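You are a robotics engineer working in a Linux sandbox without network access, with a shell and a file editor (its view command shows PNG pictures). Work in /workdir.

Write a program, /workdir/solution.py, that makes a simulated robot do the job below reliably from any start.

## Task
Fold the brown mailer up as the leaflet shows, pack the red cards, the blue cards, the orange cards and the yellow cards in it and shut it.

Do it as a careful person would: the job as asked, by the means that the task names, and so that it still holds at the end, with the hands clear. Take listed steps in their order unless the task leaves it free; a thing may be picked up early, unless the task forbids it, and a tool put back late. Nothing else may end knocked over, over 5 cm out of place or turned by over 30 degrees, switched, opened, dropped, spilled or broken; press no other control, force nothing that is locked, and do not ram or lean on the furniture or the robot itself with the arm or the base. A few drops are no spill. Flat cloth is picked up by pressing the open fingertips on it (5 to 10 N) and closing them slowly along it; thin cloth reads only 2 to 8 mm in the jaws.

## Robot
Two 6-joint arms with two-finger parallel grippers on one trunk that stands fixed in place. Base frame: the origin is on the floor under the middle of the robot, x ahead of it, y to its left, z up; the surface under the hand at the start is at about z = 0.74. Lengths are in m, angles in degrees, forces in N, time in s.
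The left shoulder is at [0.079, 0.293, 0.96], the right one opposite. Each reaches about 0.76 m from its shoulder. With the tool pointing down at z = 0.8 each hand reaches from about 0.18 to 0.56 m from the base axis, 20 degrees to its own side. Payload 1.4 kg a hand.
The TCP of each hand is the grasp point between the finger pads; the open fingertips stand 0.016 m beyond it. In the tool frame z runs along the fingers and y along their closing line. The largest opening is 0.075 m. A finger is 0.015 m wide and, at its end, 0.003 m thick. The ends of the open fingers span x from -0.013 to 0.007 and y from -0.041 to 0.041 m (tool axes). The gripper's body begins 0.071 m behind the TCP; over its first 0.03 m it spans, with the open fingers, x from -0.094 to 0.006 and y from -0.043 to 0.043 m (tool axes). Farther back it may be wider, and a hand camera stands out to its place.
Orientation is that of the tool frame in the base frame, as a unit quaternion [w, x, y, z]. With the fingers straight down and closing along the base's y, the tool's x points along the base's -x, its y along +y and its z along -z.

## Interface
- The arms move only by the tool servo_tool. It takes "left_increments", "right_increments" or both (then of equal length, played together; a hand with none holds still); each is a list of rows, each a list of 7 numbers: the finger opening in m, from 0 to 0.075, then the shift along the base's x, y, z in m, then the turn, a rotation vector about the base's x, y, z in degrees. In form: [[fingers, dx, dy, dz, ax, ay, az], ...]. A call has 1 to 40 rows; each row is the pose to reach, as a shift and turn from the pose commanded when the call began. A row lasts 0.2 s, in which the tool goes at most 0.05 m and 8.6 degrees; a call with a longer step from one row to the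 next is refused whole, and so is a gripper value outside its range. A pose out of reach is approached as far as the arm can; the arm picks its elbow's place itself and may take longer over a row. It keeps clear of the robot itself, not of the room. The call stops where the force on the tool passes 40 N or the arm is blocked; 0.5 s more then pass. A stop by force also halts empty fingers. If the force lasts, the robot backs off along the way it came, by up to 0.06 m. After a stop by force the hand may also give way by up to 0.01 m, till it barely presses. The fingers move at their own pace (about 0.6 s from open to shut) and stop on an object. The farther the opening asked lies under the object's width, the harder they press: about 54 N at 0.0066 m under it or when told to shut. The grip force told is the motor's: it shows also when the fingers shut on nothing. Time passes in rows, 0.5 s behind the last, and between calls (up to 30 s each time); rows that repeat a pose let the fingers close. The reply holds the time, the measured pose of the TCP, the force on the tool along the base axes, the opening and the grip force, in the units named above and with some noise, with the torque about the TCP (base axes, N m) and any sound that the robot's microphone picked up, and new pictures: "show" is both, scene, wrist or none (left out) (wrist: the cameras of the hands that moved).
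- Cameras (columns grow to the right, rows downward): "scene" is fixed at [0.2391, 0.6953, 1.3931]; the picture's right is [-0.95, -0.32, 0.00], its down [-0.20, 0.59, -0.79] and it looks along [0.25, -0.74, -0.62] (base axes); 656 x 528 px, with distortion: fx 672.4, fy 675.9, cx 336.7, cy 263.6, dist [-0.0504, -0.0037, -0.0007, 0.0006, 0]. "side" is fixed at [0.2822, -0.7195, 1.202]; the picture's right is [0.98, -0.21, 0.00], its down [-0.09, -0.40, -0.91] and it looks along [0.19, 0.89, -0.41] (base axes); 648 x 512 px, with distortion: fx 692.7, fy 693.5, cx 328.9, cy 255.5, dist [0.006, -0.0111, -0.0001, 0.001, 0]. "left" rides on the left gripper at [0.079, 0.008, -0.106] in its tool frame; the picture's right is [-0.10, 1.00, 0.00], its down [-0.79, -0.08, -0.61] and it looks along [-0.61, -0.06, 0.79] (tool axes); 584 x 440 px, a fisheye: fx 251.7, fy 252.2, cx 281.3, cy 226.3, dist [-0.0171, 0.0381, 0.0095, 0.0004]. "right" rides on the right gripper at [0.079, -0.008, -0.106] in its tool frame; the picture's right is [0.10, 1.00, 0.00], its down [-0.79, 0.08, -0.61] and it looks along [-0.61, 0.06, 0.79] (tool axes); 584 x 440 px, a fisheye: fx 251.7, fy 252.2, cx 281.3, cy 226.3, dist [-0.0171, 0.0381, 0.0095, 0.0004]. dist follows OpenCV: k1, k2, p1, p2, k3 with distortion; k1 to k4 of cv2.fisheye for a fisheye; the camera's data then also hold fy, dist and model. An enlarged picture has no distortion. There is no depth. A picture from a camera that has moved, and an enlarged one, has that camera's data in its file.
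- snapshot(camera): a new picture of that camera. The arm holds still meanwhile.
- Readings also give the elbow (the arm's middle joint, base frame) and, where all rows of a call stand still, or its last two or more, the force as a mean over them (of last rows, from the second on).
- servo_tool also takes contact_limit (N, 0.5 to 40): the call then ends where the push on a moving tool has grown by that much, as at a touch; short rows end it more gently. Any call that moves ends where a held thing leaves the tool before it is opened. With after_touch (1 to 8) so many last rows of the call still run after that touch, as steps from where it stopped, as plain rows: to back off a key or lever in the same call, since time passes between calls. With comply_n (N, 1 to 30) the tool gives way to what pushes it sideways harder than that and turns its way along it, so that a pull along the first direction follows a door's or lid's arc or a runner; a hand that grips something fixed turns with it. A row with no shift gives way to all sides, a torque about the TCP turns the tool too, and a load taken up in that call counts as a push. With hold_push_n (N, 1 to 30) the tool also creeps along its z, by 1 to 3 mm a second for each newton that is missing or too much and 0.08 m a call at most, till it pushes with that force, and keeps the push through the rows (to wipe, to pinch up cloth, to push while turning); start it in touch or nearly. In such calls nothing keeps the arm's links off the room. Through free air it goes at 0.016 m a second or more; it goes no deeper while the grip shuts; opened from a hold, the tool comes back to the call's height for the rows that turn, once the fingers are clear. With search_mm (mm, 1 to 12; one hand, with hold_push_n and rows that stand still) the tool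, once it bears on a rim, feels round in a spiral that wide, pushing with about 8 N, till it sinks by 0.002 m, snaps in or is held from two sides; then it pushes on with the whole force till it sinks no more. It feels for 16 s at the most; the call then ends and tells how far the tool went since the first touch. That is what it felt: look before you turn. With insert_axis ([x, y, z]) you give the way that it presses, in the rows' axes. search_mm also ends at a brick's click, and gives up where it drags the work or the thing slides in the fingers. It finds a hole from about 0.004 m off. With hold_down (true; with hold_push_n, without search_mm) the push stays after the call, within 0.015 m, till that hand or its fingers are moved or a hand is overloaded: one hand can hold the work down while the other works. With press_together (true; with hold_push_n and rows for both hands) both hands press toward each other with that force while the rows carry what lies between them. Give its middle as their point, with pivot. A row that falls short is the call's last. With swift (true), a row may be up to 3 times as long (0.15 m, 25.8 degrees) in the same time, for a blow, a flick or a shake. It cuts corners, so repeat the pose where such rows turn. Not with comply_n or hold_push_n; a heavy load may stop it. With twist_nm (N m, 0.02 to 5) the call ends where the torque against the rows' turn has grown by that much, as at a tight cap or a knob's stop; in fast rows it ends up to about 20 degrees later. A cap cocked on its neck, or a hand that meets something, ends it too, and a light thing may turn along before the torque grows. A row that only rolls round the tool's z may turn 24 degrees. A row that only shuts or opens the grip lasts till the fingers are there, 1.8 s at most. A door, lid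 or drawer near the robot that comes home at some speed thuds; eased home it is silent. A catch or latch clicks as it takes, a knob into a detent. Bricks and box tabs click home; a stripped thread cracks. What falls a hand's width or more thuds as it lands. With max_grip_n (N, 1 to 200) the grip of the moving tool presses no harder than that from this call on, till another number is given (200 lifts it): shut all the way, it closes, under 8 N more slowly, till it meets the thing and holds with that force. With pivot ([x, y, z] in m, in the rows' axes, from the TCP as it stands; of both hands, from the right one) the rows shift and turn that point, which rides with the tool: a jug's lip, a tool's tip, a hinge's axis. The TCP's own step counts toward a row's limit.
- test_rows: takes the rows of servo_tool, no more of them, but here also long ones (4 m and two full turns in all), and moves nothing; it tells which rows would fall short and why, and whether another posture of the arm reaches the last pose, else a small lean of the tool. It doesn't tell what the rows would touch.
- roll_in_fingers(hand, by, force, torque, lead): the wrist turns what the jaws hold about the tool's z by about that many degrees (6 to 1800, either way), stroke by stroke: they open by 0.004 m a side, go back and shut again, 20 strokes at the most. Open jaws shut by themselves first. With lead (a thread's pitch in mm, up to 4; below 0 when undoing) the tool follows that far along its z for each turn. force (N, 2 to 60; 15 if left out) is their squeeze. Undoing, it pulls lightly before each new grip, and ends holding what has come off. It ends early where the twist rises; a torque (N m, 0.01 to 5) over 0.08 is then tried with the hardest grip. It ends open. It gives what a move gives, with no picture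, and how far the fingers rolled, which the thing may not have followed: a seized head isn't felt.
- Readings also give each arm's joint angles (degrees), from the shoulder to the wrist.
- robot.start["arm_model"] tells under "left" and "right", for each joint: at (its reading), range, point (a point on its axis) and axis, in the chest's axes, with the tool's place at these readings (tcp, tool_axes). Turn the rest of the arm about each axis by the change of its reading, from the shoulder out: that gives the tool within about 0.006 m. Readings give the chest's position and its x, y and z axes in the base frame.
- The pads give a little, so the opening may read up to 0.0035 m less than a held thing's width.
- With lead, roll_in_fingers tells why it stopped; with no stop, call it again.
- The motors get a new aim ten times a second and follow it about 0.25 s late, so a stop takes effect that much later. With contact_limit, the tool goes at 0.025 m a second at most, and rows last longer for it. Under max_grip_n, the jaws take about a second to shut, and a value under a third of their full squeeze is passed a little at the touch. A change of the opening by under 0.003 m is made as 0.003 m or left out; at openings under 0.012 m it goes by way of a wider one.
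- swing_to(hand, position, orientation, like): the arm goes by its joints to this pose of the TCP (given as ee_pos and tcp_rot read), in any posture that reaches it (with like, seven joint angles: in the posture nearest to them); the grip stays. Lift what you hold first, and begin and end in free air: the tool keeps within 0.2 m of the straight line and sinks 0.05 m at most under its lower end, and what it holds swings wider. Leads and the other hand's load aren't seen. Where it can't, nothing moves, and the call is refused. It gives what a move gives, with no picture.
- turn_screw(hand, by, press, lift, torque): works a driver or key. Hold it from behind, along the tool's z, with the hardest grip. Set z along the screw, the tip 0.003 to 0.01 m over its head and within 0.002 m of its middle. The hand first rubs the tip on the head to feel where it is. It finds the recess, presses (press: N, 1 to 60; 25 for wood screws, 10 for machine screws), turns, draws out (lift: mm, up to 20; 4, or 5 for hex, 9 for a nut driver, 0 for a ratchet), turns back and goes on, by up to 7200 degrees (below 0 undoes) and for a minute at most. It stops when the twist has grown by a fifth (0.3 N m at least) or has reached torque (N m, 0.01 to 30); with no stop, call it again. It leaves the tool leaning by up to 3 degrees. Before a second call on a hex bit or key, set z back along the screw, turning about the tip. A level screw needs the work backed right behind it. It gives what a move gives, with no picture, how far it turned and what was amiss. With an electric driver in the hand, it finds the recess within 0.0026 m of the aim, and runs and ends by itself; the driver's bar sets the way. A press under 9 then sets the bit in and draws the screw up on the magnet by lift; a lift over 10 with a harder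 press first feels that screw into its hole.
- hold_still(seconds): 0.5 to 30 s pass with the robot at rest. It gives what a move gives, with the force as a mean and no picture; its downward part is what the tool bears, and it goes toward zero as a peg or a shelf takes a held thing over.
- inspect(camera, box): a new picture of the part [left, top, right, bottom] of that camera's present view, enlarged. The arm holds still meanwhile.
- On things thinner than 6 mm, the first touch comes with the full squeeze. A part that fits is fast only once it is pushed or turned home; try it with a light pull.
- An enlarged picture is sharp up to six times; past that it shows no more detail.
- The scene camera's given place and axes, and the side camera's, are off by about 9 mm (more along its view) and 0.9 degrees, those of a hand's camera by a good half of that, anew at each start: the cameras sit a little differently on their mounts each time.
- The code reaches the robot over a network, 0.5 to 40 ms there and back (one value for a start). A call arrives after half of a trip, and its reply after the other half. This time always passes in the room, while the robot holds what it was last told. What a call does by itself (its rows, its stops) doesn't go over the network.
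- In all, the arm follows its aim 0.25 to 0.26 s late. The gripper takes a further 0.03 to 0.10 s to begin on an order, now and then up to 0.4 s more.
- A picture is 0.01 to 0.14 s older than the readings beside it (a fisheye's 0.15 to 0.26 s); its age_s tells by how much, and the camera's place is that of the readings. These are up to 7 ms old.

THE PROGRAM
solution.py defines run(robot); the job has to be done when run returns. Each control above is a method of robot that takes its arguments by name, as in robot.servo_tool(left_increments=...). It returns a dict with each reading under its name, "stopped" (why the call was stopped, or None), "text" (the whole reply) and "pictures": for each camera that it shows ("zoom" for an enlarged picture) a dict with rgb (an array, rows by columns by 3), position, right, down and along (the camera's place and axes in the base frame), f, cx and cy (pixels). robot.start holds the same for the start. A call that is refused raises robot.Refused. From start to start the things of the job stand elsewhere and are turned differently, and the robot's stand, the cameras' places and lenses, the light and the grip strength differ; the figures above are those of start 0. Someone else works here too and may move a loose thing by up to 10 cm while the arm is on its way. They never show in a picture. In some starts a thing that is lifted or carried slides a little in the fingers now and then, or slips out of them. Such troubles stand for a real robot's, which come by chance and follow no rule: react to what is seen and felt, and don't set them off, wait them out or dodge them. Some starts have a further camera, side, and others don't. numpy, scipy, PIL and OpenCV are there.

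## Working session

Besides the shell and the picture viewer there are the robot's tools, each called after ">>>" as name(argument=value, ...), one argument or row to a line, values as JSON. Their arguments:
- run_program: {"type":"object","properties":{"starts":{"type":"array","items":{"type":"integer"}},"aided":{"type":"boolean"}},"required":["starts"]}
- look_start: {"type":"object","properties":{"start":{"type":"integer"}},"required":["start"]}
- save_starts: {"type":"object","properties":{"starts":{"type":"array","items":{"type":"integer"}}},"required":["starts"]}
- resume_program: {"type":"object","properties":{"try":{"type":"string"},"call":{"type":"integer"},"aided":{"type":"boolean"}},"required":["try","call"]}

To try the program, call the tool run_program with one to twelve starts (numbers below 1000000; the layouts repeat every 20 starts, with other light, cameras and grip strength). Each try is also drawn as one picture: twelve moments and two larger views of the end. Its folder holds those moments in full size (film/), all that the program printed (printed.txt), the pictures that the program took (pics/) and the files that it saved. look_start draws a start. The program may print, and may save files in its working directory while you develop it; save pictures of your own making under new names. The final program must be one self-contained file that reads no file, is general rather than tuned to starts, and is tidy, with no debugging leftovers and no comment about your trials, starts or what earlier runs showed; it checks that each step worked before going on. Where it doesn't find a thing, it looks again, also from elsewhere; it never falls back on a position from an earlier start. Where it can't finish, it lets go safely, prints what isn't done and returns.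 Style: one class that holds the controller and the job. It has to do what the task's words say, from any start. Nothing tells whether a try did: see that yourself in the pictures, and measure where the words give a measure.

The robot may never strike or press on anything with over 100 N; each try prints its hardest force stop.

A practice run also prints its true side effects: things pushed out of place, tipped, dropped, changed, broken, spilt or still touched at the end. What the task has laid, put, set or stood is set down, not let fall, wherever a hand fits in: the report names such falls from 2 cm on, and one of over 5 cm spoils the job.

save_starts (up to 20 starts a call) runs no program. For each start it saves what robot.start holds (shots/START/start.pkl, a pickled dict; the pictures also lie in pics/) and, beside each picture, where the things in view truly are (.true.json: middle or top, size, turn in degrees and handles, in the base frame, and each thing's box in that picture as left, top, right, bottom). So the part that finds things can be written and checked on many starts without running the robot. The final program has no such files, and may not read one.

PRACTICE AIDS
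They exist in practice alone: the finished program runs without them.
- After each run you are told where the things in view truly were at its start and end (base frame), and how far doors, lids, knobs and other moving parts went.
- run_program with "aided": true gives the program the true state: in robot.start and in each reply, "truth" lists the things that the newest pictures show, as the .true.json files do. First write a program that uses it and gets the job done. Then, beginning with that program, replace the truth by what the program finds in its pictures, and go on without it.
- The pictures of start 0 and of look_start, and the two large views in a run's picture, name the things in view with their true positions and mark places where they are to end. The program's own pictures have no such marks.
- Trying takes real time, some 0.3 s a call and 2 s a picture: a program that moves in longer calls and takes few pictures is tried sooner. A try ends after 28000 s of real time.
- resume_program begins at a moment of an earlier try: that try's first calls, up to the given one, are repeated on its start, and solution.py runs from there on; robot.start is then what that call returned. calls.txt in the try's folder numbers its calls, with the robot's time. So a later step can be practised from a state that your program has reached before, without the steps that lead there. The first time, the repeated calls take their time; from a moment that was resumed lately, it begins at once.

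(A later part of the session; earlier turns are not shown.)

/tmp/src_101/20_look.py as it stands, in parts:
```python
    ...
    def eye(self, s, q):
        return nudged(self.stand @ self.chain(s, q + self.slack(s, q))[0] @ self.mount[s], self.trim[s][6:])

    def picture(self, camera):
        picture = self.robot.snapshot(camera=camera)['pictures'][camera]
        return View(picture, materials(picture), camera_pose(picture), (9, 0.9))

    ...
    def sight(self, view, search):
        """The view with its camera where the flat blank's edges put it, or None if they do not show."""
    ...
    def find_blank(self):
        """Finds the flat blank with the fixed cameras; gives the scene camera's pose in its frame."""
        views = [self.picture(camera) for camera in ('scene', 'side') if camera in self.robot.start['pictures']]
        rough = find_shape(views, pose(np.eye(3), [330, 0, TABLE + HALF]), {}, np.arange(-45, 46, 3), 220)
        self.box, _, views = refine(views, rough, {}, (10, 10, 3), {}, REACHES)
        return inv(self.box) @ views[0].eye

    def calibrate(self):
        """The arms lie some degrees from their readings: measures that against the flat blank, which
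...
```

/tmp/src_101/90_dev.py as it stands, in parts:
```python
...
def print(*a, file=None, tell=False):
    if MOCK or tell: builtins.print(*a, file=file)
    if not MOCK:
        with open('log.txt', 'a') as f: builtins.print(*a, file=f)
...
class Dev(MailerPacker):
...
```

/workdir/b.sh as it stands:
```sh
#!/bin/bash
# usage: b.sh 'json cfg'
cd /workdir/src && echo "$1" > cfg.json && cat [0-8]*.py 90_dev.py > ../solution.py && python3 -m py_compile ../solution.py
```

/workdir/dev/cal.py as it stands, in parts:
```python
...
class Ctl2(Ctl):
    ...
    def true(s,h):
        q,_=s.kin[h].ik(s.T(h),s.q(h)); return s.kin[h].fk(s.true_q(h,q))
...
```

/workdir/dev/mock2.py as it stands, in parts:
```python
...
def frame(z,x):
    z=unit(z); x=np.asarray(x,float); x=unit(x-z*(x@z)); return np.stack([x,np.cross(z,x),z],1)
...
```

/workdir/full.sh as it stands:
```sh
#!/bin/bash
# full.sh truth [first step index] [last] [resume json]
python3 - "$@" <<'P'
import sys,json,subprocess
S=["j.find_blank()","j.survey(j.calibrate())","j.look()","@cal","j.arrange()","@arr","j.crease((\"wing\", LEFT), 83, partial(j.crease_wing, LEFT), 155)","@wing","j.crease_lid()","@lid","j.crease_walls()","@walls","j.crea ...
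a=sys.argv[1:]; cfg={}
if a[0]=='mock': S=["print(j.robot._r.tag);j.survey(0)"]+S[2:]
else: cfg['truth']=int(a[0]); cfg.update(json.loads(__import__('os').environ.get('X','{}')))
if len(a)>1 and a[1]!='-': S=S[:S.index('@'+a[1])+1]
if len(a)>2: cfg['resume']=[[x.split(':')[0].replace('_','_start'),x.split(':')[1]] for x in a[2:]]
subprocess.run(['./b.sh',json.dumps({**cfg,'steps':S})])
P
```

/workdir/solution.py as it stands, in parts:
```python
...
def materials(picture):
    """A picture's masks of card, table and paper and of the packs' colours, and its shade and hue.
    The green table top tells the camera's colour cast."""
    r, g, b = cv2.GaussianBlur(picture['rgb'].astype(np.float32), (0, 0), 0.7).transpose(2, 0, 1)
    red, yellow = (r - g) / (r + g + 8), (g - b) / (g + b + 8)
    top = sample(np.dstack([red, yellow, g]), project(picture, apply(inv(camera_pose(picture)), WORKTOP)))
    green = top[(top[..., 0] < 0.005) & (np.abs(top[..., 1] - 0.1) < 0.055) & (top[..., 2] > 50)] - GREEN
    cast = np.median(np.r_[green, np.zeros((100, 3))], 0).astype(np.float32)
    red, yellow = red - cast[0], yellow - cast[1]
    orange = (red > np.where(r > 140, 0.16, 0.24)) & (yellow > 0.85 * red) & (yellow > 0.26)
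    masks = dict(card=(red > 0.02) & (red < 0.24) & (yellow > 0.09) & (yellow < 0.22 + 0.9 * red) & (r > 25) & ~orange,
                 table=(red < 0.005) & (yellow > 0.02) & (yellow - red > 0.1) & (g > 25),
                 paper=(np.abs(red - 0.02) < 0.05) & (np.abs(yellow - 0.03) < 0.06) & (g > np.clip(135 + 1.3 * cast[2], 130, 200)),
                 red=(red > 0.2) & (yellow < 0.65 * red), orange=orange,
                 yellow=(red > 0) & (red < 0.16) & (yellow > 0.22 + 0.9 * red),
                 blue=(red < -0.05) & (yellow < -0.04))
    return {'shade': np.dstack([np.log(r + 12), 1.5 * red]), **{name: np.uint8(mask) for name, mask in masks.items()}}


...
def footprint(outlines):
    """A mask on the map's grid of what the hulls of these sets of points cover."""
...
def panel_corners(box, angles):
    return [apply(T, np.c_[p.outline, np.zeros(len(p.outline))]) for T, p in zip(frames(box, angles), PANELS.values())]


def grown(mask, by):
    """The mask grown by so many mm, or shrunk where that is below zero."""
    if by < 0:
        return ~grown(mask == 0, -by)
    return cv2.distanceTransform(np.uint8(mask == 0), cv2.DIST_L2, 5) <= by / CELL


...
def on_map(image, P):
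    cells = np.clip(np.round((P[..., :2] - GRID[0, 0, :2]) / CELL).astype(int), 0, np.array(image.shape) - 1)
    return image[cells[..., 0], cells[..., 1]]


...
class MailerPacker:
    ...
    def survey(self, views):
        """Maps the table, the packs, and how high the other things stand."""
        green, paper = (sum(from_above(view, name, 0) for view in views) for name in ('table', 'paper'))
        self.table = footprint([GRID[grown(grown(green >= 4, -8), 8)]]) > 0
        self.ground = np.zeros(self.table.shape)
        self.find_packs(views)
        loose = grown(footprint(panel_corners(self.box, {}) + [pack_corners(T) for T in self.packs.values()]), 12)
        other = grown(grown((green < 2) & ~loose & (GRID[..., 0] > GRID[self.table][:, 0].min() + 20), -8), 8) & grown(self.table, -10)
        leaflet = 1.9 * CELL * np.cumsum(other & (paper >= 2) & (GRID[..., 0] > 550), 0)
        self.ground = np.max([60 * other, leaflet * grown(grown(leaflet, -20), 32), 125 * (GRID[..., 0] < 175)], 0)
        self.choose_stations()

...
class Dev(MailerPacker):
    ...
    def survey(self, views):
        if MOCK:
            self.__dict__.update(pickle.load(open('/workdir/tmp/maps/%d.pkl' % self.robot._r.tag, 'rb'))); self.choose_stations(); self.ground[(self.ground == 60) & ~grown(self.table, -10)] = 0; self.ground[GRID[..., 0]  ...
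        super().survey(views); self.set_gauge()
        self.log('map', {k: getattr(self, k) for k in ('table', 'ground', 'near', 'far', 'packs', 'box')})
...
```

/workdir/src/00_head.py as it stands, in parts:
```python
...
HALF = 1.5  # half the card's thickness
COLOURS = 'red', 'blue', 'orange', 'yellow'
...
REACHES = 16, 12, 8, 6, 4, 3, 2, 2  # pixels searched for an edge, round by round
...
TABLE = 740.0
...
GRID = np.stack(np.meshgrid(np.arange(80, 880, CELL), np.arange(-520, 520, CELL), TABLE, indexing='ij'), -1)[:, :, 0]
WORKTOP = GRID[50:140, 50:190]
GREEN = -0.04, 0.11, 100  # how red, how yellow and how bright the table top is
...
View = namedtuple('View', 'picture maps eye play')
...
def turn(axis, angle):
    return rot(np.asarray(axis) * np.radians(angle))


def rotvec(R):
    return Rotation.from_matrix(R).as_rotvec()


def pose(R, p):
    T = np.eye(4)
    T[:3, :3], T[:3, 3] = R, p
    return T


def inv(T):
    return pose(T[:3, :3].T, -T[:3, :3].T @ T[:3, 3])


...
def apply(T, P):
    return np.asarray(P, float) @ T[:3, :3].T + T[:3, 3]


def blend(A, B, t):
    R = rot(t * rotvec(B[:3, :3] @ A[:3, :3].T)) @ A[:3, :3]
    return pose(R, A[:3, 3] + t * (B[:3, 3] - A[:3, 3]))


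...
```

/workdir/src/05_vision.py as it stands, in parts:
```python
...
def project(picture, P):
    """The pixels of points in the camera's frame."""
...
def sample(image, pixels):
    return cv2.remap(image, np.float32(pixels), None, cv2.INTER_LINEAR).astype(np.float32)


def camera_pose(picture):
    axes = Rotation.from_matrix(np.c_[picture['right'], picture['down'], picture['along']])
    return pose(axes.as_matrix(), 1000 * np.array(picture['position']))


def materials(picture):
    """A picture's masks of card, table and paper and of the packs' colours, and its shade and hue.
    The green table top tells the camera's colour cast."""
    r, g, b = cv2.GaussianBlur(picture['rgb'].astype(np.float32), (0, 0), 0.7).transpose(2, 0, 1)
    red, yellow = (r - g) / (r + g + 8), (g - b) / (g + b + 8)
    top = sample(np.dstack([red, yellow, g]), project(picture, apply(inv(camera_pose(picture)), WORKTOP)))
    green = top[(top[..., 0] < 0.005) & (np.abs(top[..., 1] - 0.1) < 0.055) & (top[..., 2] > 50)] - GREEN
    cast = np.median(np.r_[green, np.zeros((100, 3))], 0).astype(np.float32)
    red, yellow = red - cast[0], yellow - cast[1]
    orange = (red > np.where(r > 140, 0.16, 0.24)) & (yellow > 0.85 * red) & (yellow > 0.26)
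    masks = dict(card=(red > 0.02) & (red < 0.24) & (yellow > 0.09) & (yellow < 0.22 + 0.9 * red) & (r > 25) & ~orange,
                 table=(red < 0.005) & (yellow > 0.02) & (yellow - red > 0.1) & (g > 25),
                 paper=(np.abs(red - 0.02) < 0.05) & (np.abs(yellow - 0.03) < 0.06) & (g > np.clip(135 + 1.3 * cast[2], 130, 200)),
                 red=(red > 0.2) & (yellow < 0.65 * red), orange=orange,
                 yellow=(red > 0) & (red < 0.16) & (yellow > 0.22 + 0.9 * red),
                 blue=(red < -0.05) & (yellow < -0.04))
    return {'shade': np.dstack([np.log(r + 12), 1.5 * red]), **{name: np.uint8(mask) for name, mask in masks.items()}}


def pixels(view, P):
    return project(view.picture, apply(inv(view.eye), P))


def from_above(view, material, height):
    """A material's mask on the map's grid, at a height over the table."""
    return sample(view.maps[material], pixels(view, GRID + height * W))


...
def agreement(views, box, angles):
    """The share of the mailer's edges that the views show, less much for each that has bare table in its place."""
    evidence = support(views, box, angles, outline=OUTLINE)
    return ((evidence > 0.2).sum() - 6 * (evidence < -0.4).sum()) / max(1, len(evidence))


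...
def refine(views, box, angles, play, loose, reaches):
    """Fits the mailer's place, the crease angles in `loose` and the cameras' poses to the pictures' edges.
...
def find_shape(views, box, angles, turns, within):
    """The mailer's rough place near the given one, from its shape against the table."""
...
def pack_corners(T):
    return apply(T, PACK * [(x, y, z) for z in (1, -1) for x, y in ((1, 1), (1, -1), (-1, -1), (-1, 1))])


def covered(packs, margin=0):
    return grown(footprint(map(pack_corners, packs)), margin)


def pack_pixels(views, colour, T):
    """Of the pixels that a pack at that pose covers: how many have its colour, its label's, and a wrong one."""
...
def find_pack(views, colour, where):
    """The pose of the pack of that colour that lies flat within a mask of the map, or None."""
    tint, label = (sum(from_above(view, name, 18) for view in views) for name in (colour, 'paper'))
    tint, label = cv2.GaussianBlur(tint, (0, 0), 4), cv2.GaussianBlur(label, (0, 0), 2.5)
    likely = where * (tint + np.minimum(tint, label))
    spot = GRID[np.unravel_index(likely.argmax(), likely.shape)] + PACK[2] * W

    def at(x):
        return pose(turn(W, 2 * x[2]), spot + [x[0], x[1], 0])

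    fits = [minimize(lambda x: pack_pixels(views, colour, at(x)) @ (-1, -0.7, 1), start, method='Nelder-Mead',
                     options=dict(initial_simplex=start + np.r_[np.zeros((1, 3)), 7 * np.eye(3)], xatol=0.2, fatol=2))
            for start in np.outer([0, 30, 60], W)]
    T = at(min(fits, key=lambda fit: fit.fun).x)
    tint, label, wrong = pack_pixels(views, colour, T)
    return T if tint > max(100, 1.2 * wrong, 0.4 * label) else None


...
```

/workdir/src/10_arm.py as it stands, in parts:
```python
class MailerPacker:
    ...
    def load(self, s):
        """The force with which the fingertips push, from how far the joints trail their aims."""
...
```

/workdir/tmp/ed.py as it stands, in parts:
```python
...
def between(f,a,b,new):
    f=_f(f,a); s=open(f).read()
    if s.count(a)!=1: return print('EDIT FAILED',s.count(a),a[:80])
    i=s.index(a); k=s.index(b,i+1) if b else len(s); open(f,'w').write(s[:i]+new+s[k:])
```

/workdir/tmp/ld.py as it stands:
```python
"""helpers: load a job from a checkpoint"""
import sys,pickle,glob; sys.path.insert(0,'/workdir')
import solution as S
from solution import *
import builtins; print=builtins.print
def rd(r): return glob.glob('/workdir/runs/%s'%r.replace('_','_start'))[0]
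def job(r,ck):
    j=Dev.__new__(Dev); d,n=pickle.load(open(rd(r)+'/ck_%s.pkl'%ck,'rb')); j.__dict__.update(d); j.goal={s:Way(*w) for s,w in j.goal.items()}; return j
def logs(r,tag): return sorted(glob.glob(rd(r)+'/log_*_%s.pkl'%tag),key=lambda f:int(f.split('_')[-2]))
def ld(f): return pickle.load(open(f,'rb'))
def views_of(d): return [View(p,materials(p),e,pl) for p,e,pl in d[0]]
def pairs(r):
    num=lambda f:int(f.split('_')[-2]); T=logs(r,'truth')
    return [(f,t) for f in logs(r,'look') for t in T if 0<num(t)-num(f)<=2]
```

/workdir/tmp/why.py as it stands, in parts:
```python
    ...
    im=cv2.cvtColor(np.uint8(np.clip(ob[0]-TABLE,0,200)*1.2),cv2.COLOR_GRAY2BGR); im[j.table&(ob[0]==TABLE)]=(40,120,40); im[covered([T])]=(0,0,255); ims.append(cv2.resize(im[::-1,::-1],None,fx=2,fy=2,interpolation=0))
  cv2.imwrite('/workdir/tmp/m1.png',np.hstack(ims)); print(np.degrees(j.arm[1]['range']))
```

```bash
cd /workdir && cat > tmp/fb.py <<'P'
"""fb.py : find_blank on all known starts"""
import sys; sys.path.insert(0,'/workdir/tmp')
from ld import *
import json,os
from multiprocessing import Pool
def pic(f):
    p=json.load(open(f[:-4]+'.json')); p['rgb']=cv2.imread(f)[...,::-1].copy(); return p
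def V_(p): return View(p,materials(p),camera_pose(p),(9,.9))
DIRS={}
for d in sorted(glob.glob('/workdir/runs/*_start*'),key=lambda d:int(d.split('/')[-1].split('_')[0])):
    try:
        if open(d+'/calls.txt').readline().split()[1:2] in (['0.1'],['0.0']) and os.path.exists(d+'/pics/000_scene.png') and 'resume' not in d: DIRS.setdefault(int(d.split('start')[1].split('_')[0]),d)
    except Exception: pass
for d in glob.glob('/workdir/shots/*'): DIRS[int(d.split('/')[-1])]=d
TRUE={}
for n in range(20):
    for f in glob.glob('/workdir/shots/%d/pics/*.true.json'%n):
        t=json.load(open(f)); t=t if isinstance(t,list) else t.get('things',t)
        for x in t: TRUE.setdefault(n,{})[x['name']]=x
class R:
    def __init__(s,n): s.start={'pictures':{c:pic(f) for c in('scene','side','left','right') for f in glob.glob(DIRS[n]+'/pics/000_%s.png'%c)}}
    def snapshot(s,camera): return s.start
def one(n):
    j=Dev.__new__(Dev); j.robot=R(n); sc=j.find_blank(); m=TRUE[n%20]['brown mailer']
    a=-9 if sc is None else agreement([j.picture('scene')._replace(eye=j.box@sc)],j.box,{})
    return n,a,j.box[:2,3]-1000*np.array(m['centre'][:2]),np.degrees(rotvec(j.box[:3,:3])[2])-m['yaw']-90,len(j.robot.start['pictures'])
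if __name__=='__main__':
    res=Pool(2).map(one,sorted(DIRS)); print(len(res),'starts; agreement pct',np.percentile([100*r[1] for r in res],[0,5,25,50,100]),'err',np.percentile([np.linalg.norm(r[2]) for r in res],[50,90,100]))
    for r in res:
        if r[1]<.4 or np.linalg.norm(r[2])>32: print(r[0],'%.2f'%r[1],r[2],'%.1f'%r[3],r[4],end=' | ')
P
time python3 tmp/fb.py
```

```text
162 starts; agreement pct [-93.6  68.2  80.3  88.6 100. ] err [ 6.7 13.3 27.4]
113 -0.44 [ -6.  -14.9] 0.7 4 | 1034 -0.94 [-16.4  -8.5] 0.4 4 | 
real	0m47.720s
user	1m28.046s
sys	0m0.756s
```

```bash
cd /workdir && python3 - <<'P'
import sys; sys.path.insert(0,'tmp'); from ed import *
between(L,'    def find_blank(self):','    def calibrate(self):','''    def find_blank(self):
        """Finds the flat blank with the fixed cameras, which are each some centimetres off; gives the scene
        camera's pose in its frame."""
        views = [self.picture(camera) for camera in ('scene', 'side') if camera in self.robot.start['pictures']]
        rough = find_shape(views, pose(np.eye(3), [330, 0, TABLE + HALF]), {}, np.arange(-45, 46, 3), 220)
        seen = [find_shape([view], rough, {}, np.arange(-9, 10, 3), 80) for view in views]
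        box, _, (scene,) = refine(views[:1], seen[0], {}, (10, 10, 3), {}, REACHES)
        self.box = blend(box, seen[-1], 0.4)
        return inv(box) @ scene.eye

''')
P
grep -n "def find_blank" -A14 src/20_look.py | head -20; ./full.sh 0; python3 tmp/fb.py
```

```text
56:    def find_blank(self):
57-        """Finds the flat blank with the fixed cameras; gives the scene camera's pose in its frame."""
58-        views = [self.picture(camera) for camera in ('scene', 'side') if camera in self.robot.start['pictures']]
59-        rough = find_shape(views, pose(np.eye(3), [330, 0, TABLE + HALF]), {}, np.arange(-45, 46, 3), 220)
60-        self.box, _, views = refine(views, rough, {}, (10, 10, 3), {}, REACHES)
61-        return inv(self.box) @ views[0].eye
62-
63-    def calibrate(self):
64-        """The arms lie some degrees from their readings: measures that against the flat blank, which
65-        has to lie still meanwhile. Gives the views that it took."""
66-        for _ in range(4):
67-            scene = self.find_blank()
68-            shots = self.tour(LOOKOUTS)
69-            self.log('tour', [(s, q, view.picture) for s, q, view in shots])
70-            still = agreement([self.picture('scene')._replace(eye=self.box @ scene)], self.box, {})
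162 starts; agreement pct [-93.6  68.2  80.3  88.6 100. ] err [ 6.7 13.3 27.4]
113 -0.44 [ -6.  -14.9] 0.7 4 | 1034 -0.94 [-16.4  -8.5] 0.4 4 | Traceback (most recent call last):
  File "<stdin>", line 2, in <module>
NameError: name 'L' is not defined
```

```bash
cd /workdir && cat tmp/ed.py
```

```text
import glob
def _f(f,a):
    f='/workdir/src/%s.py'%{'F':'30_fold','A':'10_arm','P':'25_pack','L':'20_look','D':'90_dev','V':'05_vision','H':'00_head','C':'08_class'}.get(f,f)
    return ([g for g in [f]+sorted(glob.glob('/workdir/src/*.py')) if a in open(g).read()]+[f])[0]
def sub(f,a,b,n=1):
    f=_f(f,a); s=open(f).read()
    if s.count(a)==0 or n and s.count(a)>1: return print('EDIT FAILED',s.count(a),a[:80])
    open(f,'w').write(s.replace(a,b))
def between(f,a,b,new):
    f=_f(f,a); s=open(f).read()
    if s.count(a)!=1: return print('EDIT FAILED',s.count(a),a[:80])
    i=s.index(a); k=s.index(b,i+1) if b else len(s); open(f,'w').write(s[:i]+new+s[k:])
```

```bash
cd /workdir && python3 - <<'P'
import sys; sys.path.insert(0,'tmp'); from ed import *
between('L','    def find_blank(self):','    def calibrate(self):','''    def find_blank(self):
        """Finds the flat blank with the fixed cameras, which are each some centimetres off; gives the scene
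        camera's pose in its frame."""
        views = [self.picture(camera) for camera in ('scene', 'side') if camera in self.robot.start['pictures']]
        rough = find_shape(views, pose(np.eye(3), [330, 0, TABLE + HALF]), {}, np.arange(-45, 46, 3), 220)
        seen = [find_shape([view], rough, {}, np.arange(-9, 10, 3), 80) for view in views]
        box, _, (scene,) = refine(views[:1], seen[0], {}, (10, 10, 3), {}, REACHES)
        self.box = blend(box, seen[-1], 0.4)
        return inv(box) @ scene.eye

''')
P
./full.sh 0; python3 tmp/fb.py
```

```text
162 starts; agreement pct [ 59.3  69.5  80.3  88.8 100. ] err [ 9.7 18.2 28.4]
```

```bash
cd /workdir && cat > tmp/fp.py <<'P'
"""fp.py : find_pack with each single start picture"""
import sys; sys.path.insert(0,'/workdir/tmp')
from fb import *
def two(n):
    j=Dev.__new__(Dev); j.robot=R(n); t=TRUE[n%20]; m=t['brown mailer']; out=[]
    j.box=pose(turn(W,m['yaw']+90),[*(1000*np.array(m['centre'][:2])),741.5])
    for cam in('left','right','scene'):
        v=j.sight(j.picture(cam),True)
        if not v: continue
        for c in COLOURS:
            p=t[c+' cards']; T=pose(turn(W,p['yaw']),1000*np.array(p['centre']))
            P=find_pack([v],c,covered([T],40)); cnt=pack_pixels([v],c,T if P is None else P)
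            area=cv2.contourArea(cv2.convexHull(np.float32(pixels(v,pack_corners(T)))))
            out.append((n,cam,c,None if P is None else np.linalg.norm((P-T)[:2,3]),cnt/max(area,1),area))
    return out
if __name__=='__main__':
    res=sum(Pool(2).map(two,sorted(DIRS)),[]); pickle.dump(res,open('/workdir/tmp/fp.pkl','wb'))
    import collections; G=collections.defaultdict(list)
    for r in res: G[r[0]%20,r[1],r[2]].append(r)
    tot=bad=0
    for k,rs in G.items():
        ok=[r for r in rs if r[3] is not None and r[3]<8]
        if len(ok)>.6*len(rs):
            tot+=len(rs)
            for r in rs:
                if r[3] is None or r[3]>=8: bad+=1; print(r[:3],r[3] and round(r[3]),(100*r[4]).round(),round(r[5]),'usual',(100*np.median([o[4] for o in ok],0)).round())
    print(tot,bad)
P
time python3 tmp/fp.py | tail -60
```

```text
(1029, 'right', 'red') None [17.  3. 15.] 458 usual [47. 17.  5.]
(1009, 'right', 'orange') 9 [47. 20. 14.] 326 usual [48. 24. 12.]
(109, 'scene', 'blue') None [0. 0. 1.] 1090 usual [47. 33.  3.]
(1029, 'scene', 'orange') None [ 6. 38. 37.] 1535 usual [44. 36.  9.]
(1049, 'scene', 'orange') None [0. 0. 5.] 1129 usual [44. 36.  9.]
(109, 'scene', 'yellow') None [ 0.  0. 28.] 1078 usual [60. 26.  5.]
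(1030, 'left', 'orange') None [0. 0. 9.] 656 usual [39. 33. 11.]
(1050, 'left', 'orange') None [11. 34. 29.] 1077 usual [39. 33. 11.]
(1010, 'right', 'red') None [0. 0. 3.] 419 usual [50. 23.  4.]
(10, 'right', 'orange') 8 [46. 19. 14.] 308 usual [43. 30. 14.]
(1010, 'right', 'orange') 10 [39. 19. 16.] 339 usual [43. 30. 14.]
(1010, 'scene', 'yellow') 46 [18. 17.  4.] 961 usual [58. 27.  5.]
(1031, 'left', 'red') None [ 6.  0. 16.] 781 usual [19.  1. 10.]
(1051, 'left', 'red') None [ 9.  0. 29.] 862 usual [19.  1. 10.]
(1051, 'right', 'red') 12 [37. 18.  5.] 304 usual [54. 18.  6.]
(71, 'scene', 'blue') None [21. 12. 21.] 416 usual [49. 34.  3.]
(11, 'scene', 'orange') None [11. 40. 35.] 1880 usual [44. 31. 13.]
(12, 'right', 'blue') None [0. 0. 4.] 469 usual [50. 33.  7.]
(52, 'scene', 'blue') None [ 8. 19. 27.] 401 usual [49. 38.  3.]
(1032, 'scene', 'blue') None [ 7. 18. 25.] 622 usual [49. 38.  3.]
(1072, 'scene', 'blue') None [21. 54. 15.] 1251 usual [49. 38.  3.]
(32, 'scene', 'orange') None [11. 31. 40.] 943 usual [42. 31. 13.]
(52, 'scene', 'orange') None [12. 28. 40.] 649 usual [42. 31. 13.]
(113, 'right', 'red') 9 [54. 12.  4.] 377 usual [61. 15.  4.]
(1033, 'scene', 'orange') None [ 8. 29. 43.] 1131 usual [38. 29.  9.]
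(1053, 'scene', 'orange') None [ 7. 35. 36.] 1991 usual [38. 29.  9.]
(54, 'left', 'red') 19 [21.  1.  1.] 760 usual [42. 22.  3.]
(54, 'right', 'red') 9 [44. 15.  3.] 333 usual [52. 18.  5.]
(74, 'right', 'red') 8 [53. 12.  6.] 348 usual [52. 18.  5.]
(34, 'scene', 'orange') None [ 6. 34. 37.] 1995 usual [36. 28. 11.]
(35, 'scene', 'blue') None [1. 0. 4.] 869 usual [45. 36.  3.]
(35, 'scene', 'yellow') 21 [13. 21.  5.] 808 usual [56. 32.  4.]
(1035, 'scene', 'yellow') 16 [39. 18. 14.] 723 usual [56. 32.  4.]
(1016, 'left', 'blue') None [0. 0. 0.] 332 usual [50. 29.  3.]
(1056, 'left', 'blue') None [0. 0. 0.] 335 usual [50. 29.  3.]
(1076, 'left', 'orange') None [0. 0. 0.] 335 usual [38. 24. 12.]
(1036, 'left', 'yellow') None [0. 0. 0.] 569 usual [31.  3.  5.]
(16, 'scene', 'red') 16 [36. 17. 13.] 558 usual [59. 32.  3.]
(36, 'scene', 'red') None [ 7.  0. 27.] 564 usual [59. 32.  3.]
(1036, 'scene', 'blue') None [8. 0. 4.] 597 usual [59. 34.  3.]
(57, 'left', 'red') 16 [21.  1.  1.] 760 usual [36. 16.  6.]
(1057, 'left', 'red') None [ 0.  0. 21.] 640 usual [36. 16.  6.]
(77, 'right', 'blue') 20 [25.  6.  0.] 470 usual [49. 29.  8.]
(97, 'right', 'blue') 19 [20.  3.  0.] 505 usual [49. 29.  8.]
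(58, 'scene', 'red') None [ 3.  0. 17.] 679 usual [50. 30.  3.]
(78, 'scene', 'red') None [19.  7. 19.] 412 usual [50. 30.  3.]
(38, 'scene', 'orange') None [ 9. 12. 27.] 659 usual [44. 32. 10.]
(78, 'scene', 'orange') None [ 6.  7. 25.] 378 usual [44. 32. 10.]
(19, 'left', 'red') None [0. 0. 3.] 514 usual [56. 27.  4.]
(1019, 'left', 'red') None [0. 0. 3.] 499 usual [56. 27.  4.]
(1059, 'left', 'red') None [3. 0. 4.] 516 usual [56. 27.  4.]
(59, 'left', 'blue') None [0. 0. 0.] 341 usual [62. 35.  1.]
(1019, 'left', 'yellow') None [31. 16. 42.] 264 usual [53. 18. 13.]
(1019, 'right', 'red') None [0. 0. 4.] 550 usual [52. 22.  3.]
(59, 'scene', 'red') None [ 3.  0. 16.] 577 usual [62. 27.  5.]
(39, 'scene', 'blue') None [0. 0. 0.] 1649 usual [51. 37.  2.]
(39, 'scene', 'yellow') None [10. 74. 15.] 1235 usual [65. 27.  5.]
(33, 'left', 'orange') 18 [17. 10.  6.] 608 usual [50. 34. 10.]
(1053, 'left', 'orange') None [0. 0. 0.] 548 usual [50. 34. 10.]
1495 119
real	1m9.672s
user	2m10.660s
sys	0m0.805s
```

```bash
cd /workdir && cat > tmp/fp2.py <<'P'
import sys; sys.path.insert(0,'/workdir/tmp')
from fb import *
res=ld('/workdir/tmp/fp.pkl')
import collections; G=collections.defaultdict(list)
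for r in res:
    if r[4][1]>.2 and r[4][0]+r[4][1]+r[4][2]>.6 and r[5]>500: G[r[1]!='scene',r[2]].append(r)
tiles=[]
for k,rs in sorted(G.items()):
    q=[r[4][0]/max(r[4][2],.01) for r in rs]; print(k,len(rs),np.percentile(q,[0,1,5,25,50]))
    for r in sorted(rs,key=lambda r:r[4][0]/max(r[4][2],.01))[:8]:
        n,cam,c=r[:3]; j=Dev.__new__(Dev); j.robot=R(n); t=TRUE[n%20]; m=t['brown mailer']; j.box=pose(turn(W,m['yaw']+90),[*(1000*np.array(m['centre'][:2])),741.5])
        v=j.sight(j.picture(cam),True); p=np.int32(pixels(v,1000*np.array(t[c+' cards']['centre'])))
        im=np.pad(v.picture['rgb'],((60,60),(60,60),(0,0)))[p[1]+20:p[1]+100,p[0]+10:p[0]+110]; im=cv2.resize(im,(150,120)); cv2.putText(im,'%d %s %.1f'%(n,cam[:1],r[4][0]/max(r[4][2],.01)),(2,12),0,.45,(255,255,255)); tiles.append(im)
cv2.imwrite('/workdir/tmp/m1.png',np.vstack([np.hstack(tiles[i:i+8]) for i in range(0,len(tiles),8)])[...,::-1])
P
python3 tmp/fp2.py
```

```text
(False, 'blue') 139 [ 0.5  1.3  5.9 10.9 16.1]
(False, 'orange') 151 [0.1 0.2 0.3 2.6 3.8]
(False, 'red') 139 [ 4.4  5.9  7.4 11.2 15.5]
(False, 'yellow') 137 [ 0.1  0.8  6.4  9.1 10.7]
(True, 'blue') 206 [ 3.4  4.3  7.3 12.9 27.7]
(True, 'orange') 132 [0.2 0.3 0.5 2.2 3.2]
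(True, 'red') 188 [ 6.2  7.8  9.6 11.6 13.3]
(True, 'yellow') 107 [2.8 3.2 4.1 6.9 7.7]
```

View /workdir/tmp/m1.png

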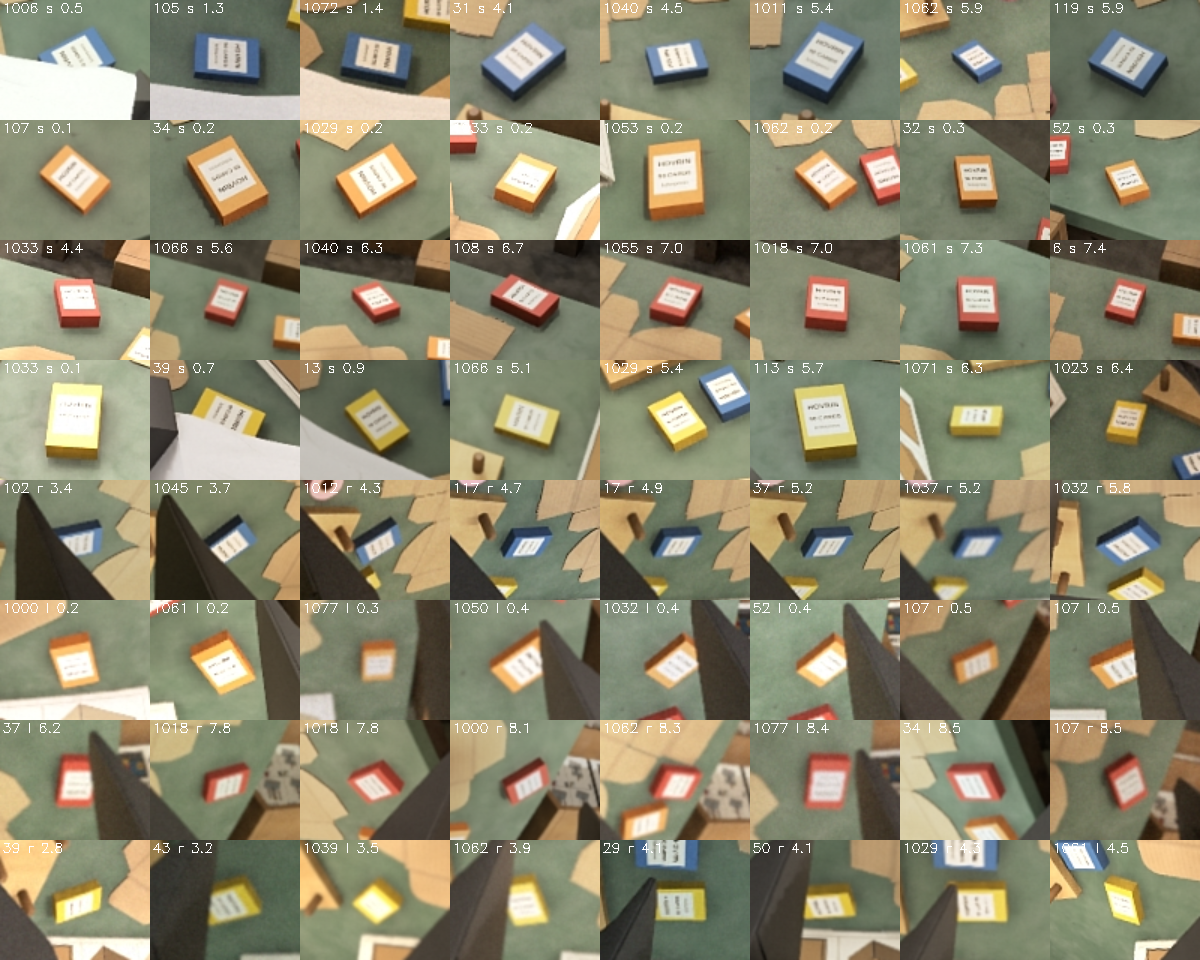

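```bash
cd /workdir && cat > tmp/cs.py <<'P'
import sys; sys.path.insert(0,'/workdir/tmp')
from fb import *
def feats(picture):
    r, g, b = cv2.GaussianBlur(picture['rgb'].astype(np.float32), (0, 0), 0.7).transpose(2, 0, 1)
    red, yellow = (r - g) / (r + g + 8), (g - b) / (g + b + 8)
    top = sample(np.dstack([red, yellow, g]), project(picture, apply(inv(camera_pose(picture)), WORKTOP)))
    green = top[(top[..., 0] < 0.005) & (np.abs(top[..., 1] - 0.1) < 0.055) & (top[..., 2] > 50)] - GREEN
    cast = np.median(np.r_[green, np.zeros((100, 3))], 0).astype(np.float32)
    return np.dstack([red,yellow,r,g,b]),cast
def two(n):
    j=Dev.__new__(Dev); j.robot=R(n); t=TRUE[n%20]; m=t['brown mailer']; out=[]
    j.box=pose(turn(W,m['yaw']+90),[*(1000*np.array(m['centre'][:2])),741.5])
    for cam in('left','right','scene'):
        v=j.sight(j.picture(cam),True)
        if not v: continue
        F,cast=feats(v.picture)
        def at(T,P): return sample(F,pixels(v,apply(T,P))[None])[0]
        card=at(j.box,[(u,w,1.5) for u in range(0,240,20) for w in range(-70,71,20)]); card=np.median(card[card[:,2]>np.percentile(card[:,2],40)-1],0)
        for c in COLOURS:
            p=t[c+' cards']; T=pose(turn(W,p['yaw']),1000*np.array(p['centre']))
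            area=cv2.contourArea(cv2.convexHull(np.float32(pixels(v,pack_corners(T)))))
            if area<700: continue
            S=at(T,[(x,y,9) for x in range(-32,33,2) for y in range(-20,21,2)]); sat=np.abs(S[:,2]-S[:,4])
            lab=at(T,[(x,y,9) for x in range(-14,15,2) for y in range(-14,15,2)])
            if np.percentile(lab[:,3],15)<100 or np.percentile(sat,65)<45: continue
            out.append((n,cam,c,np.median(S[sat>=np.percentile(sat,70)],0),cast,card,np.median(lab[lab[:,3]>=np.percentile(lab[:,3],60)],0)))
    return out
if __name__=='__main__':
    res=sum(Pool(2).map(two,sorted(DIRS)),[]); pickle.dump(res,open('/workdir/tmp/cs.pkl','wb'))
P
python3 tmp/cs.py; cat > tmp/cs2.py <<'P'
import pickle,numpy as np,cv2
res=pickle.load(open('/workdir/tmp/cs.pkl','rb'))
ims=[]
for mode in range(3):
    im=np.full((560,420,3),255,np.uint8); f=lambda x,y:(int(60+x*900),int(540-y*700))
    for x in np.arange(0,.41,.05): cv2.line(im,f(x,0),f(x,.75),(220,220,220)); cv2.putText(im,'%.2f'%x,f(x-.015,-.02),0,.35,(0,0,0))
    for y in np.arange(0,.75,.1): cv2.line(im,f(-.05,y),f(.4,y),(220,220,220)); cv2.putText(im,'%.1f'%y,f(-.06,y),0,.35,(0,0,0))
    for n,cam,c,m,cast,card,lab in res:
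        o=[cast[:2],0*cast[:2],.5*cast[:2]][mode]
        if c!='blue': cv2.circle(im,f(*(m[:2]-o)),2,{'red':(0,0,255),'orange':(0,130,255),'yellow':(0,190,190)}[c],-1 if cam!='scene' else 1)
        cv2.circle(im,f(*(card[:2]-o)),1,(60,60,60),-1); cv2.circle(im,f(*(lab[:2]-o)),1,(255,100,60),-1)
    ims.append(im)
cv2.imwrite('/workdir/tmp/m1.png',np.hstack(ims))
P
python3 tmp/cs2.py
```

```text
(no output)
```

View /workdir/tmp/m1.png

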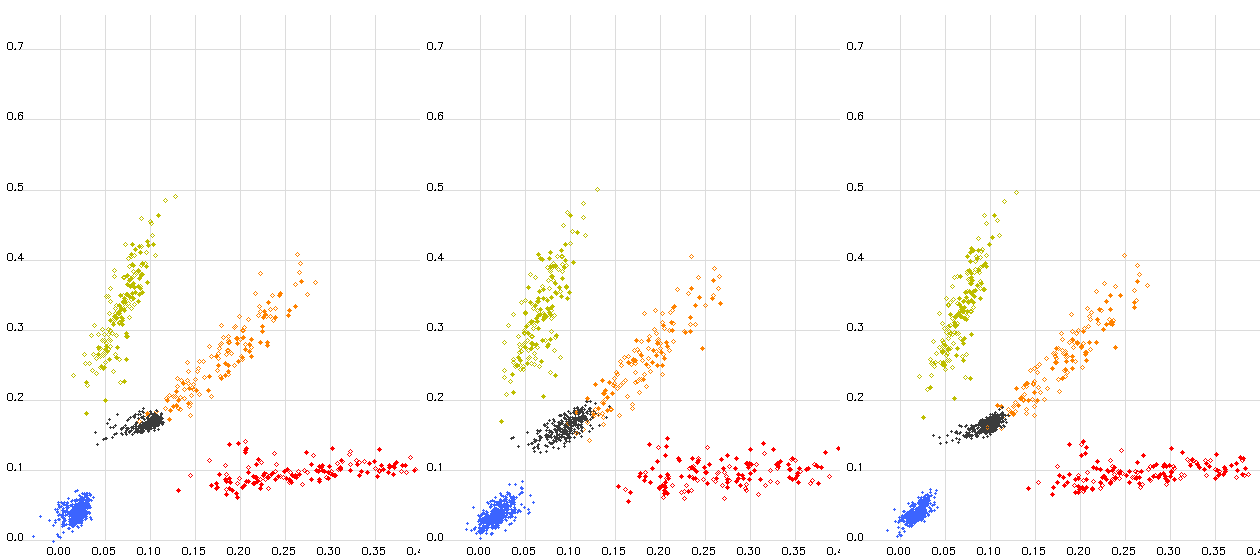

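```bash
cd /workdir && cat > tmp/cs3.py <<'P'
import sys; sys.path.insert(0,'/workdir/tmp')
from cs import *
rows=[[],[]]
for a in sys.argv[1:]:
    n,cam,c=a.split(':'); n=int(n); j=Dev.__new__(Dev); j.robot=R(n); t=TRUE[n%20]; m=t['brown mailer']; j.box=pose(turn(W,m['yaw']+90),[*(1000*np.array(m['centre'][:2])),741.5])
    v=j.sight(j.picture(cam),True); p=np.int32(pixels(v,1000*np.array(t[c+' cards']['centre'])))
    cut=lambda I:np.pad(I,((60,60),(60,60),(0,0)))[p[1]+30:p[1]+90,p[0]+30:p[0]+90]
    M=np.zeros_like(v.picture['rgb'])
    for k,col in dict(card=(140,100,60),table=(0,110,0),paper=(255,255,255),red=(255,0,0),orange=(255,140,0),yellow=(240,240,0),blue=(0,0,255)).items(): M[v.maps[k]>0]=col
    F,cast=feats(v.picture); F=cut(F).reshape(-1,5); F=F[F[:,2]>np.percentile(F[:,2],75)]; F=F[np.argsort(F[:,4]-F[:,2])[:100]]
    print(a,(100*(np.median(F,0)[:2]-cast[:2])).round(),np.median(F,0)[2:].round(),'cast',cast*[100,100,1])
    for r,I in zip(rows,(v.picture['rgb'],M)): r.append(cv2.resize(cut(I),None,fx=2.6,fy=2.6,interpolation=0))
cv2.imwrite('/workdir/tmp/m1.png',np.vstack([np.hstack(r) for r in rows])[...,::-1])
P
python3 tmp/cs3.py 1000:left:orange 1061:left:orange 1077:left:orange 1050:left:orange 107:scene:orange 1029:scene:orange 1033:scene:orange 1033:scene:yellow
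```

```text
1000:left:orange [12. 26.] [252. 196. 115.] cast [ 0.6 -0.8 37.1]
1061:left:orange [13. 33.] [253. 196.  93.] cast [-0.   0.5 47.2]
1077:left:orange [23. 31.] [181. 110.  56.] cast [ 1.2 -1.4 27.7]
1050:left:orange [14. 26.] [247. 187. 109.] cast [-0.1 -1.2 26.1]
107:scene:orange [13. 25.] [245. 182. 110.] cast [ 1.6 -0.8 29.6]
1029:scene:orange [14. 28.] [254. 187. 105.] cast [ 1.3 -0.2 51.2]
1033:scene:orange [ 7. 26.] [245. 206. 128.] cast [ 2.  -2.9 79.1]
1033:scene:yellow [-2. 21.] [254. 255. 177.] cast [ 2.  -2.9 79.1]
```

View /workdir/tmp/m1.png

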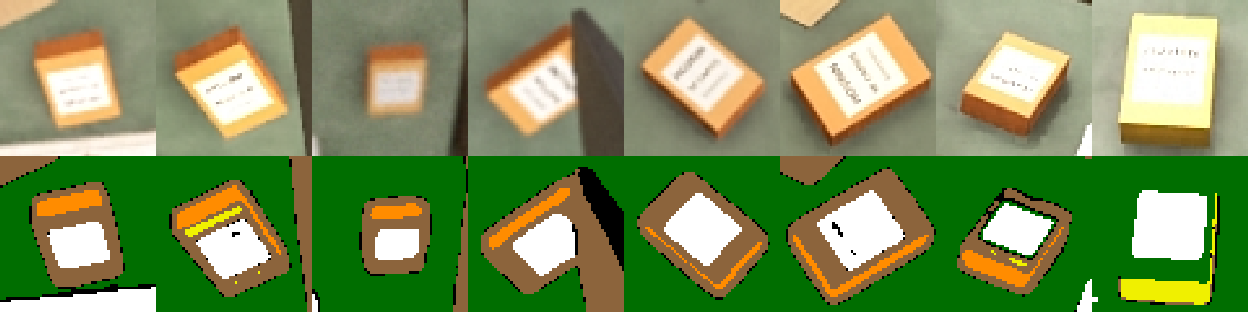

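```bash
cd /workdir && python3 - <<'P'
import sys; sys.path.insert(0,'tmp'); from ed import *
between('V',"    orange = (red > np.where(r > 140","    return {'shade'",'''    glare = np.clip((r - 215) / 30, 0, 1)
    lemon = (red > -0.04 * glare) & (red < 0.16) & (yellow > np.maximum(0.19, 0.22 + 0.9 * red + glare * (red - 0.08)))
    orange = (red > np.where(r > 140, 0.16 - 0.1 * glare, 0.24)) & (yellow > np.maximum(0.85 * red, 0.26 - 0.05 * glare)) & ~lemon
    masks = dict(card=(red > 0.02) & (red < 0.24) & (yellow > 0.09) & (yellow < 0.22 + 0.9 * red) & (r > 25) & ~orange,
                 table=(red < 0.005) & (yellow > 0.02) & (yellow - red > 0.1) & (g > 25) & (r < 225),
                 paper=(np.abs(red - 0.02) < 0.05) & (np.abs(yellow - 0.03) < 0.06) & (g > np.clip(135 + 1.3 * cast[2], 130, 200)),
                 red=(red > 0.2 - 0.04 * glare) & (yellow < 0.65 * red), orange=orange, yellow=lemon,
                 blue=(red < -0.05) & (yellow < -0.04))
''')
sub('V','The green table top tells the camera\'s colour cast."""','The green table top tells the camera\'s colour cast; glare makes colours paler."""')
sub('V','likely = where * (tint + np.minimum(tint, label))','likely = where * (0.4 * tint + np.minimum(tint, label))')
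P
./full.sh 0; python3 tmp/fp.py | tail -1; python3 tmp/fp2.py; cat > tmp/fp3.py <<'P'
"""whole-table search for each pack with the start's pictures together"""
import sys; sys.path.insert(0,'/workdir/tmp')
from fb import *
def two(n):
    j=Dev.__new__(Dev); j.robot=R(n); t=TRUE[n%20]; m=t['brown mailer']; out=[]
    j.box=pose(turn(W,m['yaw']+90),[*(1000*np.array(m['centre'][:2])),741.5]); table=ld('/workdir/tmp/maps/%d.pkl'%(n%20))['table']
    vs=[v for v in (j.sight(j.picture(cam),True) for cam in('left','right','scene')) if v]
    for c in COLOURS:
        p=t[c+' cards']; T=pose(turn(W,p['yaw']),1000*np.array(p['centre']))
        tint, label = (sum(from_above(view, name, 18) for view in vs) for name in (c, 'paper'))
        tint, label = cv2.GaussianBlur(tint, (0, 0), 4), cv2.GaussianBlur(label, (0, 0), 2.5)
        L=(.4*tint+np.minimum(tint,label))*table; near=covered([T],30); far=L*~near
        out.append((n,c,L[near].max(),far.max(),GRID[np.unravel_index(far.argmax(),far.shape)][:2]))
    return out
res=sum(Pool(2).map(two,sorted(DIRS)),[])
for r in sorted(res,key=lambda r:-r[3])[:16]: print(r[0],r[1],'%.2f %.2f'%r[2:4],r[4],end=' | ')
P
python3 tmp/fp3.py
```

```text
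1537 116
(False, 'blue') 139 [ 0.5  1.3  5.9 10.9 16. ]
(False, 'orange') 151 [0.2 0.4 1.5 3.1 4.2]
(False, 'red') 139 [ 4.9  6.   7.4 11.2 15.6]
(False, 'yellow') 137 [ 0.7  2.6  7.   9.3 10.9]
(True, 'blue') 206 [ 3.4  4.3  7.3 12.9 27.8]
(True, 'orange') 134 [0.3 0.8 1.5 2.7 3.6]
(True, 'red') 188 [ 6.3  7.9  9.6 11.6 13.4]
(True, 'yellow') 107 [3.2 4.1 4.8 7.1 8.1]
39 orange 1.37 1.14 [ 492. -292.] | 1053 yellow 1.53 1.03 [816. -28.] | 1019 yellow 1.50 1.02 [ 876. -108.] | 109 red 1.74 0.99 [ 256. -416.] | 1028 red 1.12 0.97 [ 184. -312.] | 105 orange 1.02 0.95 [ 488. -356.] | 1025 red 1.56 0.92 [ 244. -412.] | 6 red 1.41 0.91 [ 180. -308.] | 3 yellow 0.86 0.89 [ 856. -100.] | 33 yellow 1.56 0.82 [816. -52.] | 1005 blue 1.12 0.80 [ 428. -164.] | 1033 yellow 1.27 0.80 [824.  -8.] | 1040 yellow 1.43 0.77 [876.  56.] | 1065 yellow 1.48 0.75 [876. -68.] | 1005 yellow 1.38 0.74 [ 536. -240.] | 43 red 1.62 0.72 [448. 204.] | 
```

```bash
cd /workdir && python3 - <<'P'
import sys; sys.path.insert(0,'tmp'); from ed import *
sub('V','red=(red > 0.2 - 0.04 * glare)','red=(red > 0.2)')
sub('L','''        self.ground = np.zeros(self.table.shape)
''','''        self.ground = 60 * grown(grown(green < 2, -44), 48)
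''')
P
./full.sh 0; cp runs/101_start101/solution.py tmp/old101.py; cat > tmp/rg.py <<'P'
"""old against new pack finding on logged tours, looks and inside views"""
import sys; sys.path.insert(0,'/workdir/tmp')
from fb import *
import old101 as O
RUNS={}
for d in sorted(glob.glob('/workdir/runs/*_start*/ck_cal.pkl'),key=lambda d:int(d.split('/')[-2].split('_')[0])):
    r=d.split('/')[-2].replace('start','')
    if int(r.split('_')[0])>=75 and r.count('_')==1: RUNS[int(r.split('_')[1])]=r
def diff(a,b):
    if a is None or b is None: return None if a is b else ('old None' if a is None else 'NEW None')+str((b if a is None else a)[:2,3].round())
    d=np.linalg.norm((a-b)[:2,3]); t=np.degrees(np.arcsin(min(1,abs(np.cross(a[:3,0],b[:3,0])[2]))))
    return '%s>%s %.0f'%(a[:2,3].round(),b[:2,3].round(),t) if d>5 or t>12 else None
def three(r):
    out=[]; j=job(r,'cal'); old=dict(j.packs); j.packs={}; j.robot=None
    vs=[View(p,materials(p),j.eye(s,q),None) for s,q,p in ld(logs(r,'tour')[-1])]
    S.MailerPacker.survey(j,vs)
    out+=[('survey',c,diff(old.get(c),j.packs.get(c))) for c in COLOURS]
    packs=dict(j.packs)
    for f in logs(r,'look')[1:-14:5]:
        d=ld(f); a,b=[View(p,O.materials(p),e,pl) for p,e,pl in d[0]],views_of(d)
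        for c in('orange','yellow'):
            w=j.table&(j.ground==0); x,y=O.find_pack(a,c,w),find_pack(b,c,w); out.append((f[-13:-9],c,diff(x,y)))
    for f in logs(r,'inside'):
        d=ld(f); a,b=[View(p,O.materials(p),e,pl) for p,e,pl in d[0]],views_of(d); w=footprint(panel_corners(d[1],{})[:1])>0
        for c in COLOURS:
            x,y=[T if T is not None and on_map(w,T[:3,3]) else None for T in(O.find_pack(a,c,w),find_pack(b,c,w))]; out.append((f[-15:-4],c,diff(x,y)))
    return r,len(out),[o for o in out if o[2]]
if __name__=='__main__':
    res=Pool(2).map(three,list(RUNS.values())); print(len(res),sum(r[1] for r in res))
    for r,n,o in res:
        if o: print(r,*o)
P
cd tmp; time timeout 560 python3 rg.py
```

```text
62 1640
094_1 ('survey', 'yellow', '[ 540. -228.]>[ 533. -224.] 1')
096_35 ('1173', 'orange', 'old None[518. 301.]')
098_52 ('_293', 'orange', 'old None[579. 268.]') ('_575', 'orange', 'old None[581. 267.]')
102_107 ('_265', 'orange', 'old None[544. 166.]')
102_118 ('_262', 'orange', 'old None[580. 108.]') ('_344', 'orange', 'old None[580. 108.]') ('_459', 'orange', 'old None[580. 109.]')
real	2m35.354s
user	4m55.334s
sys	0m2.850s
```

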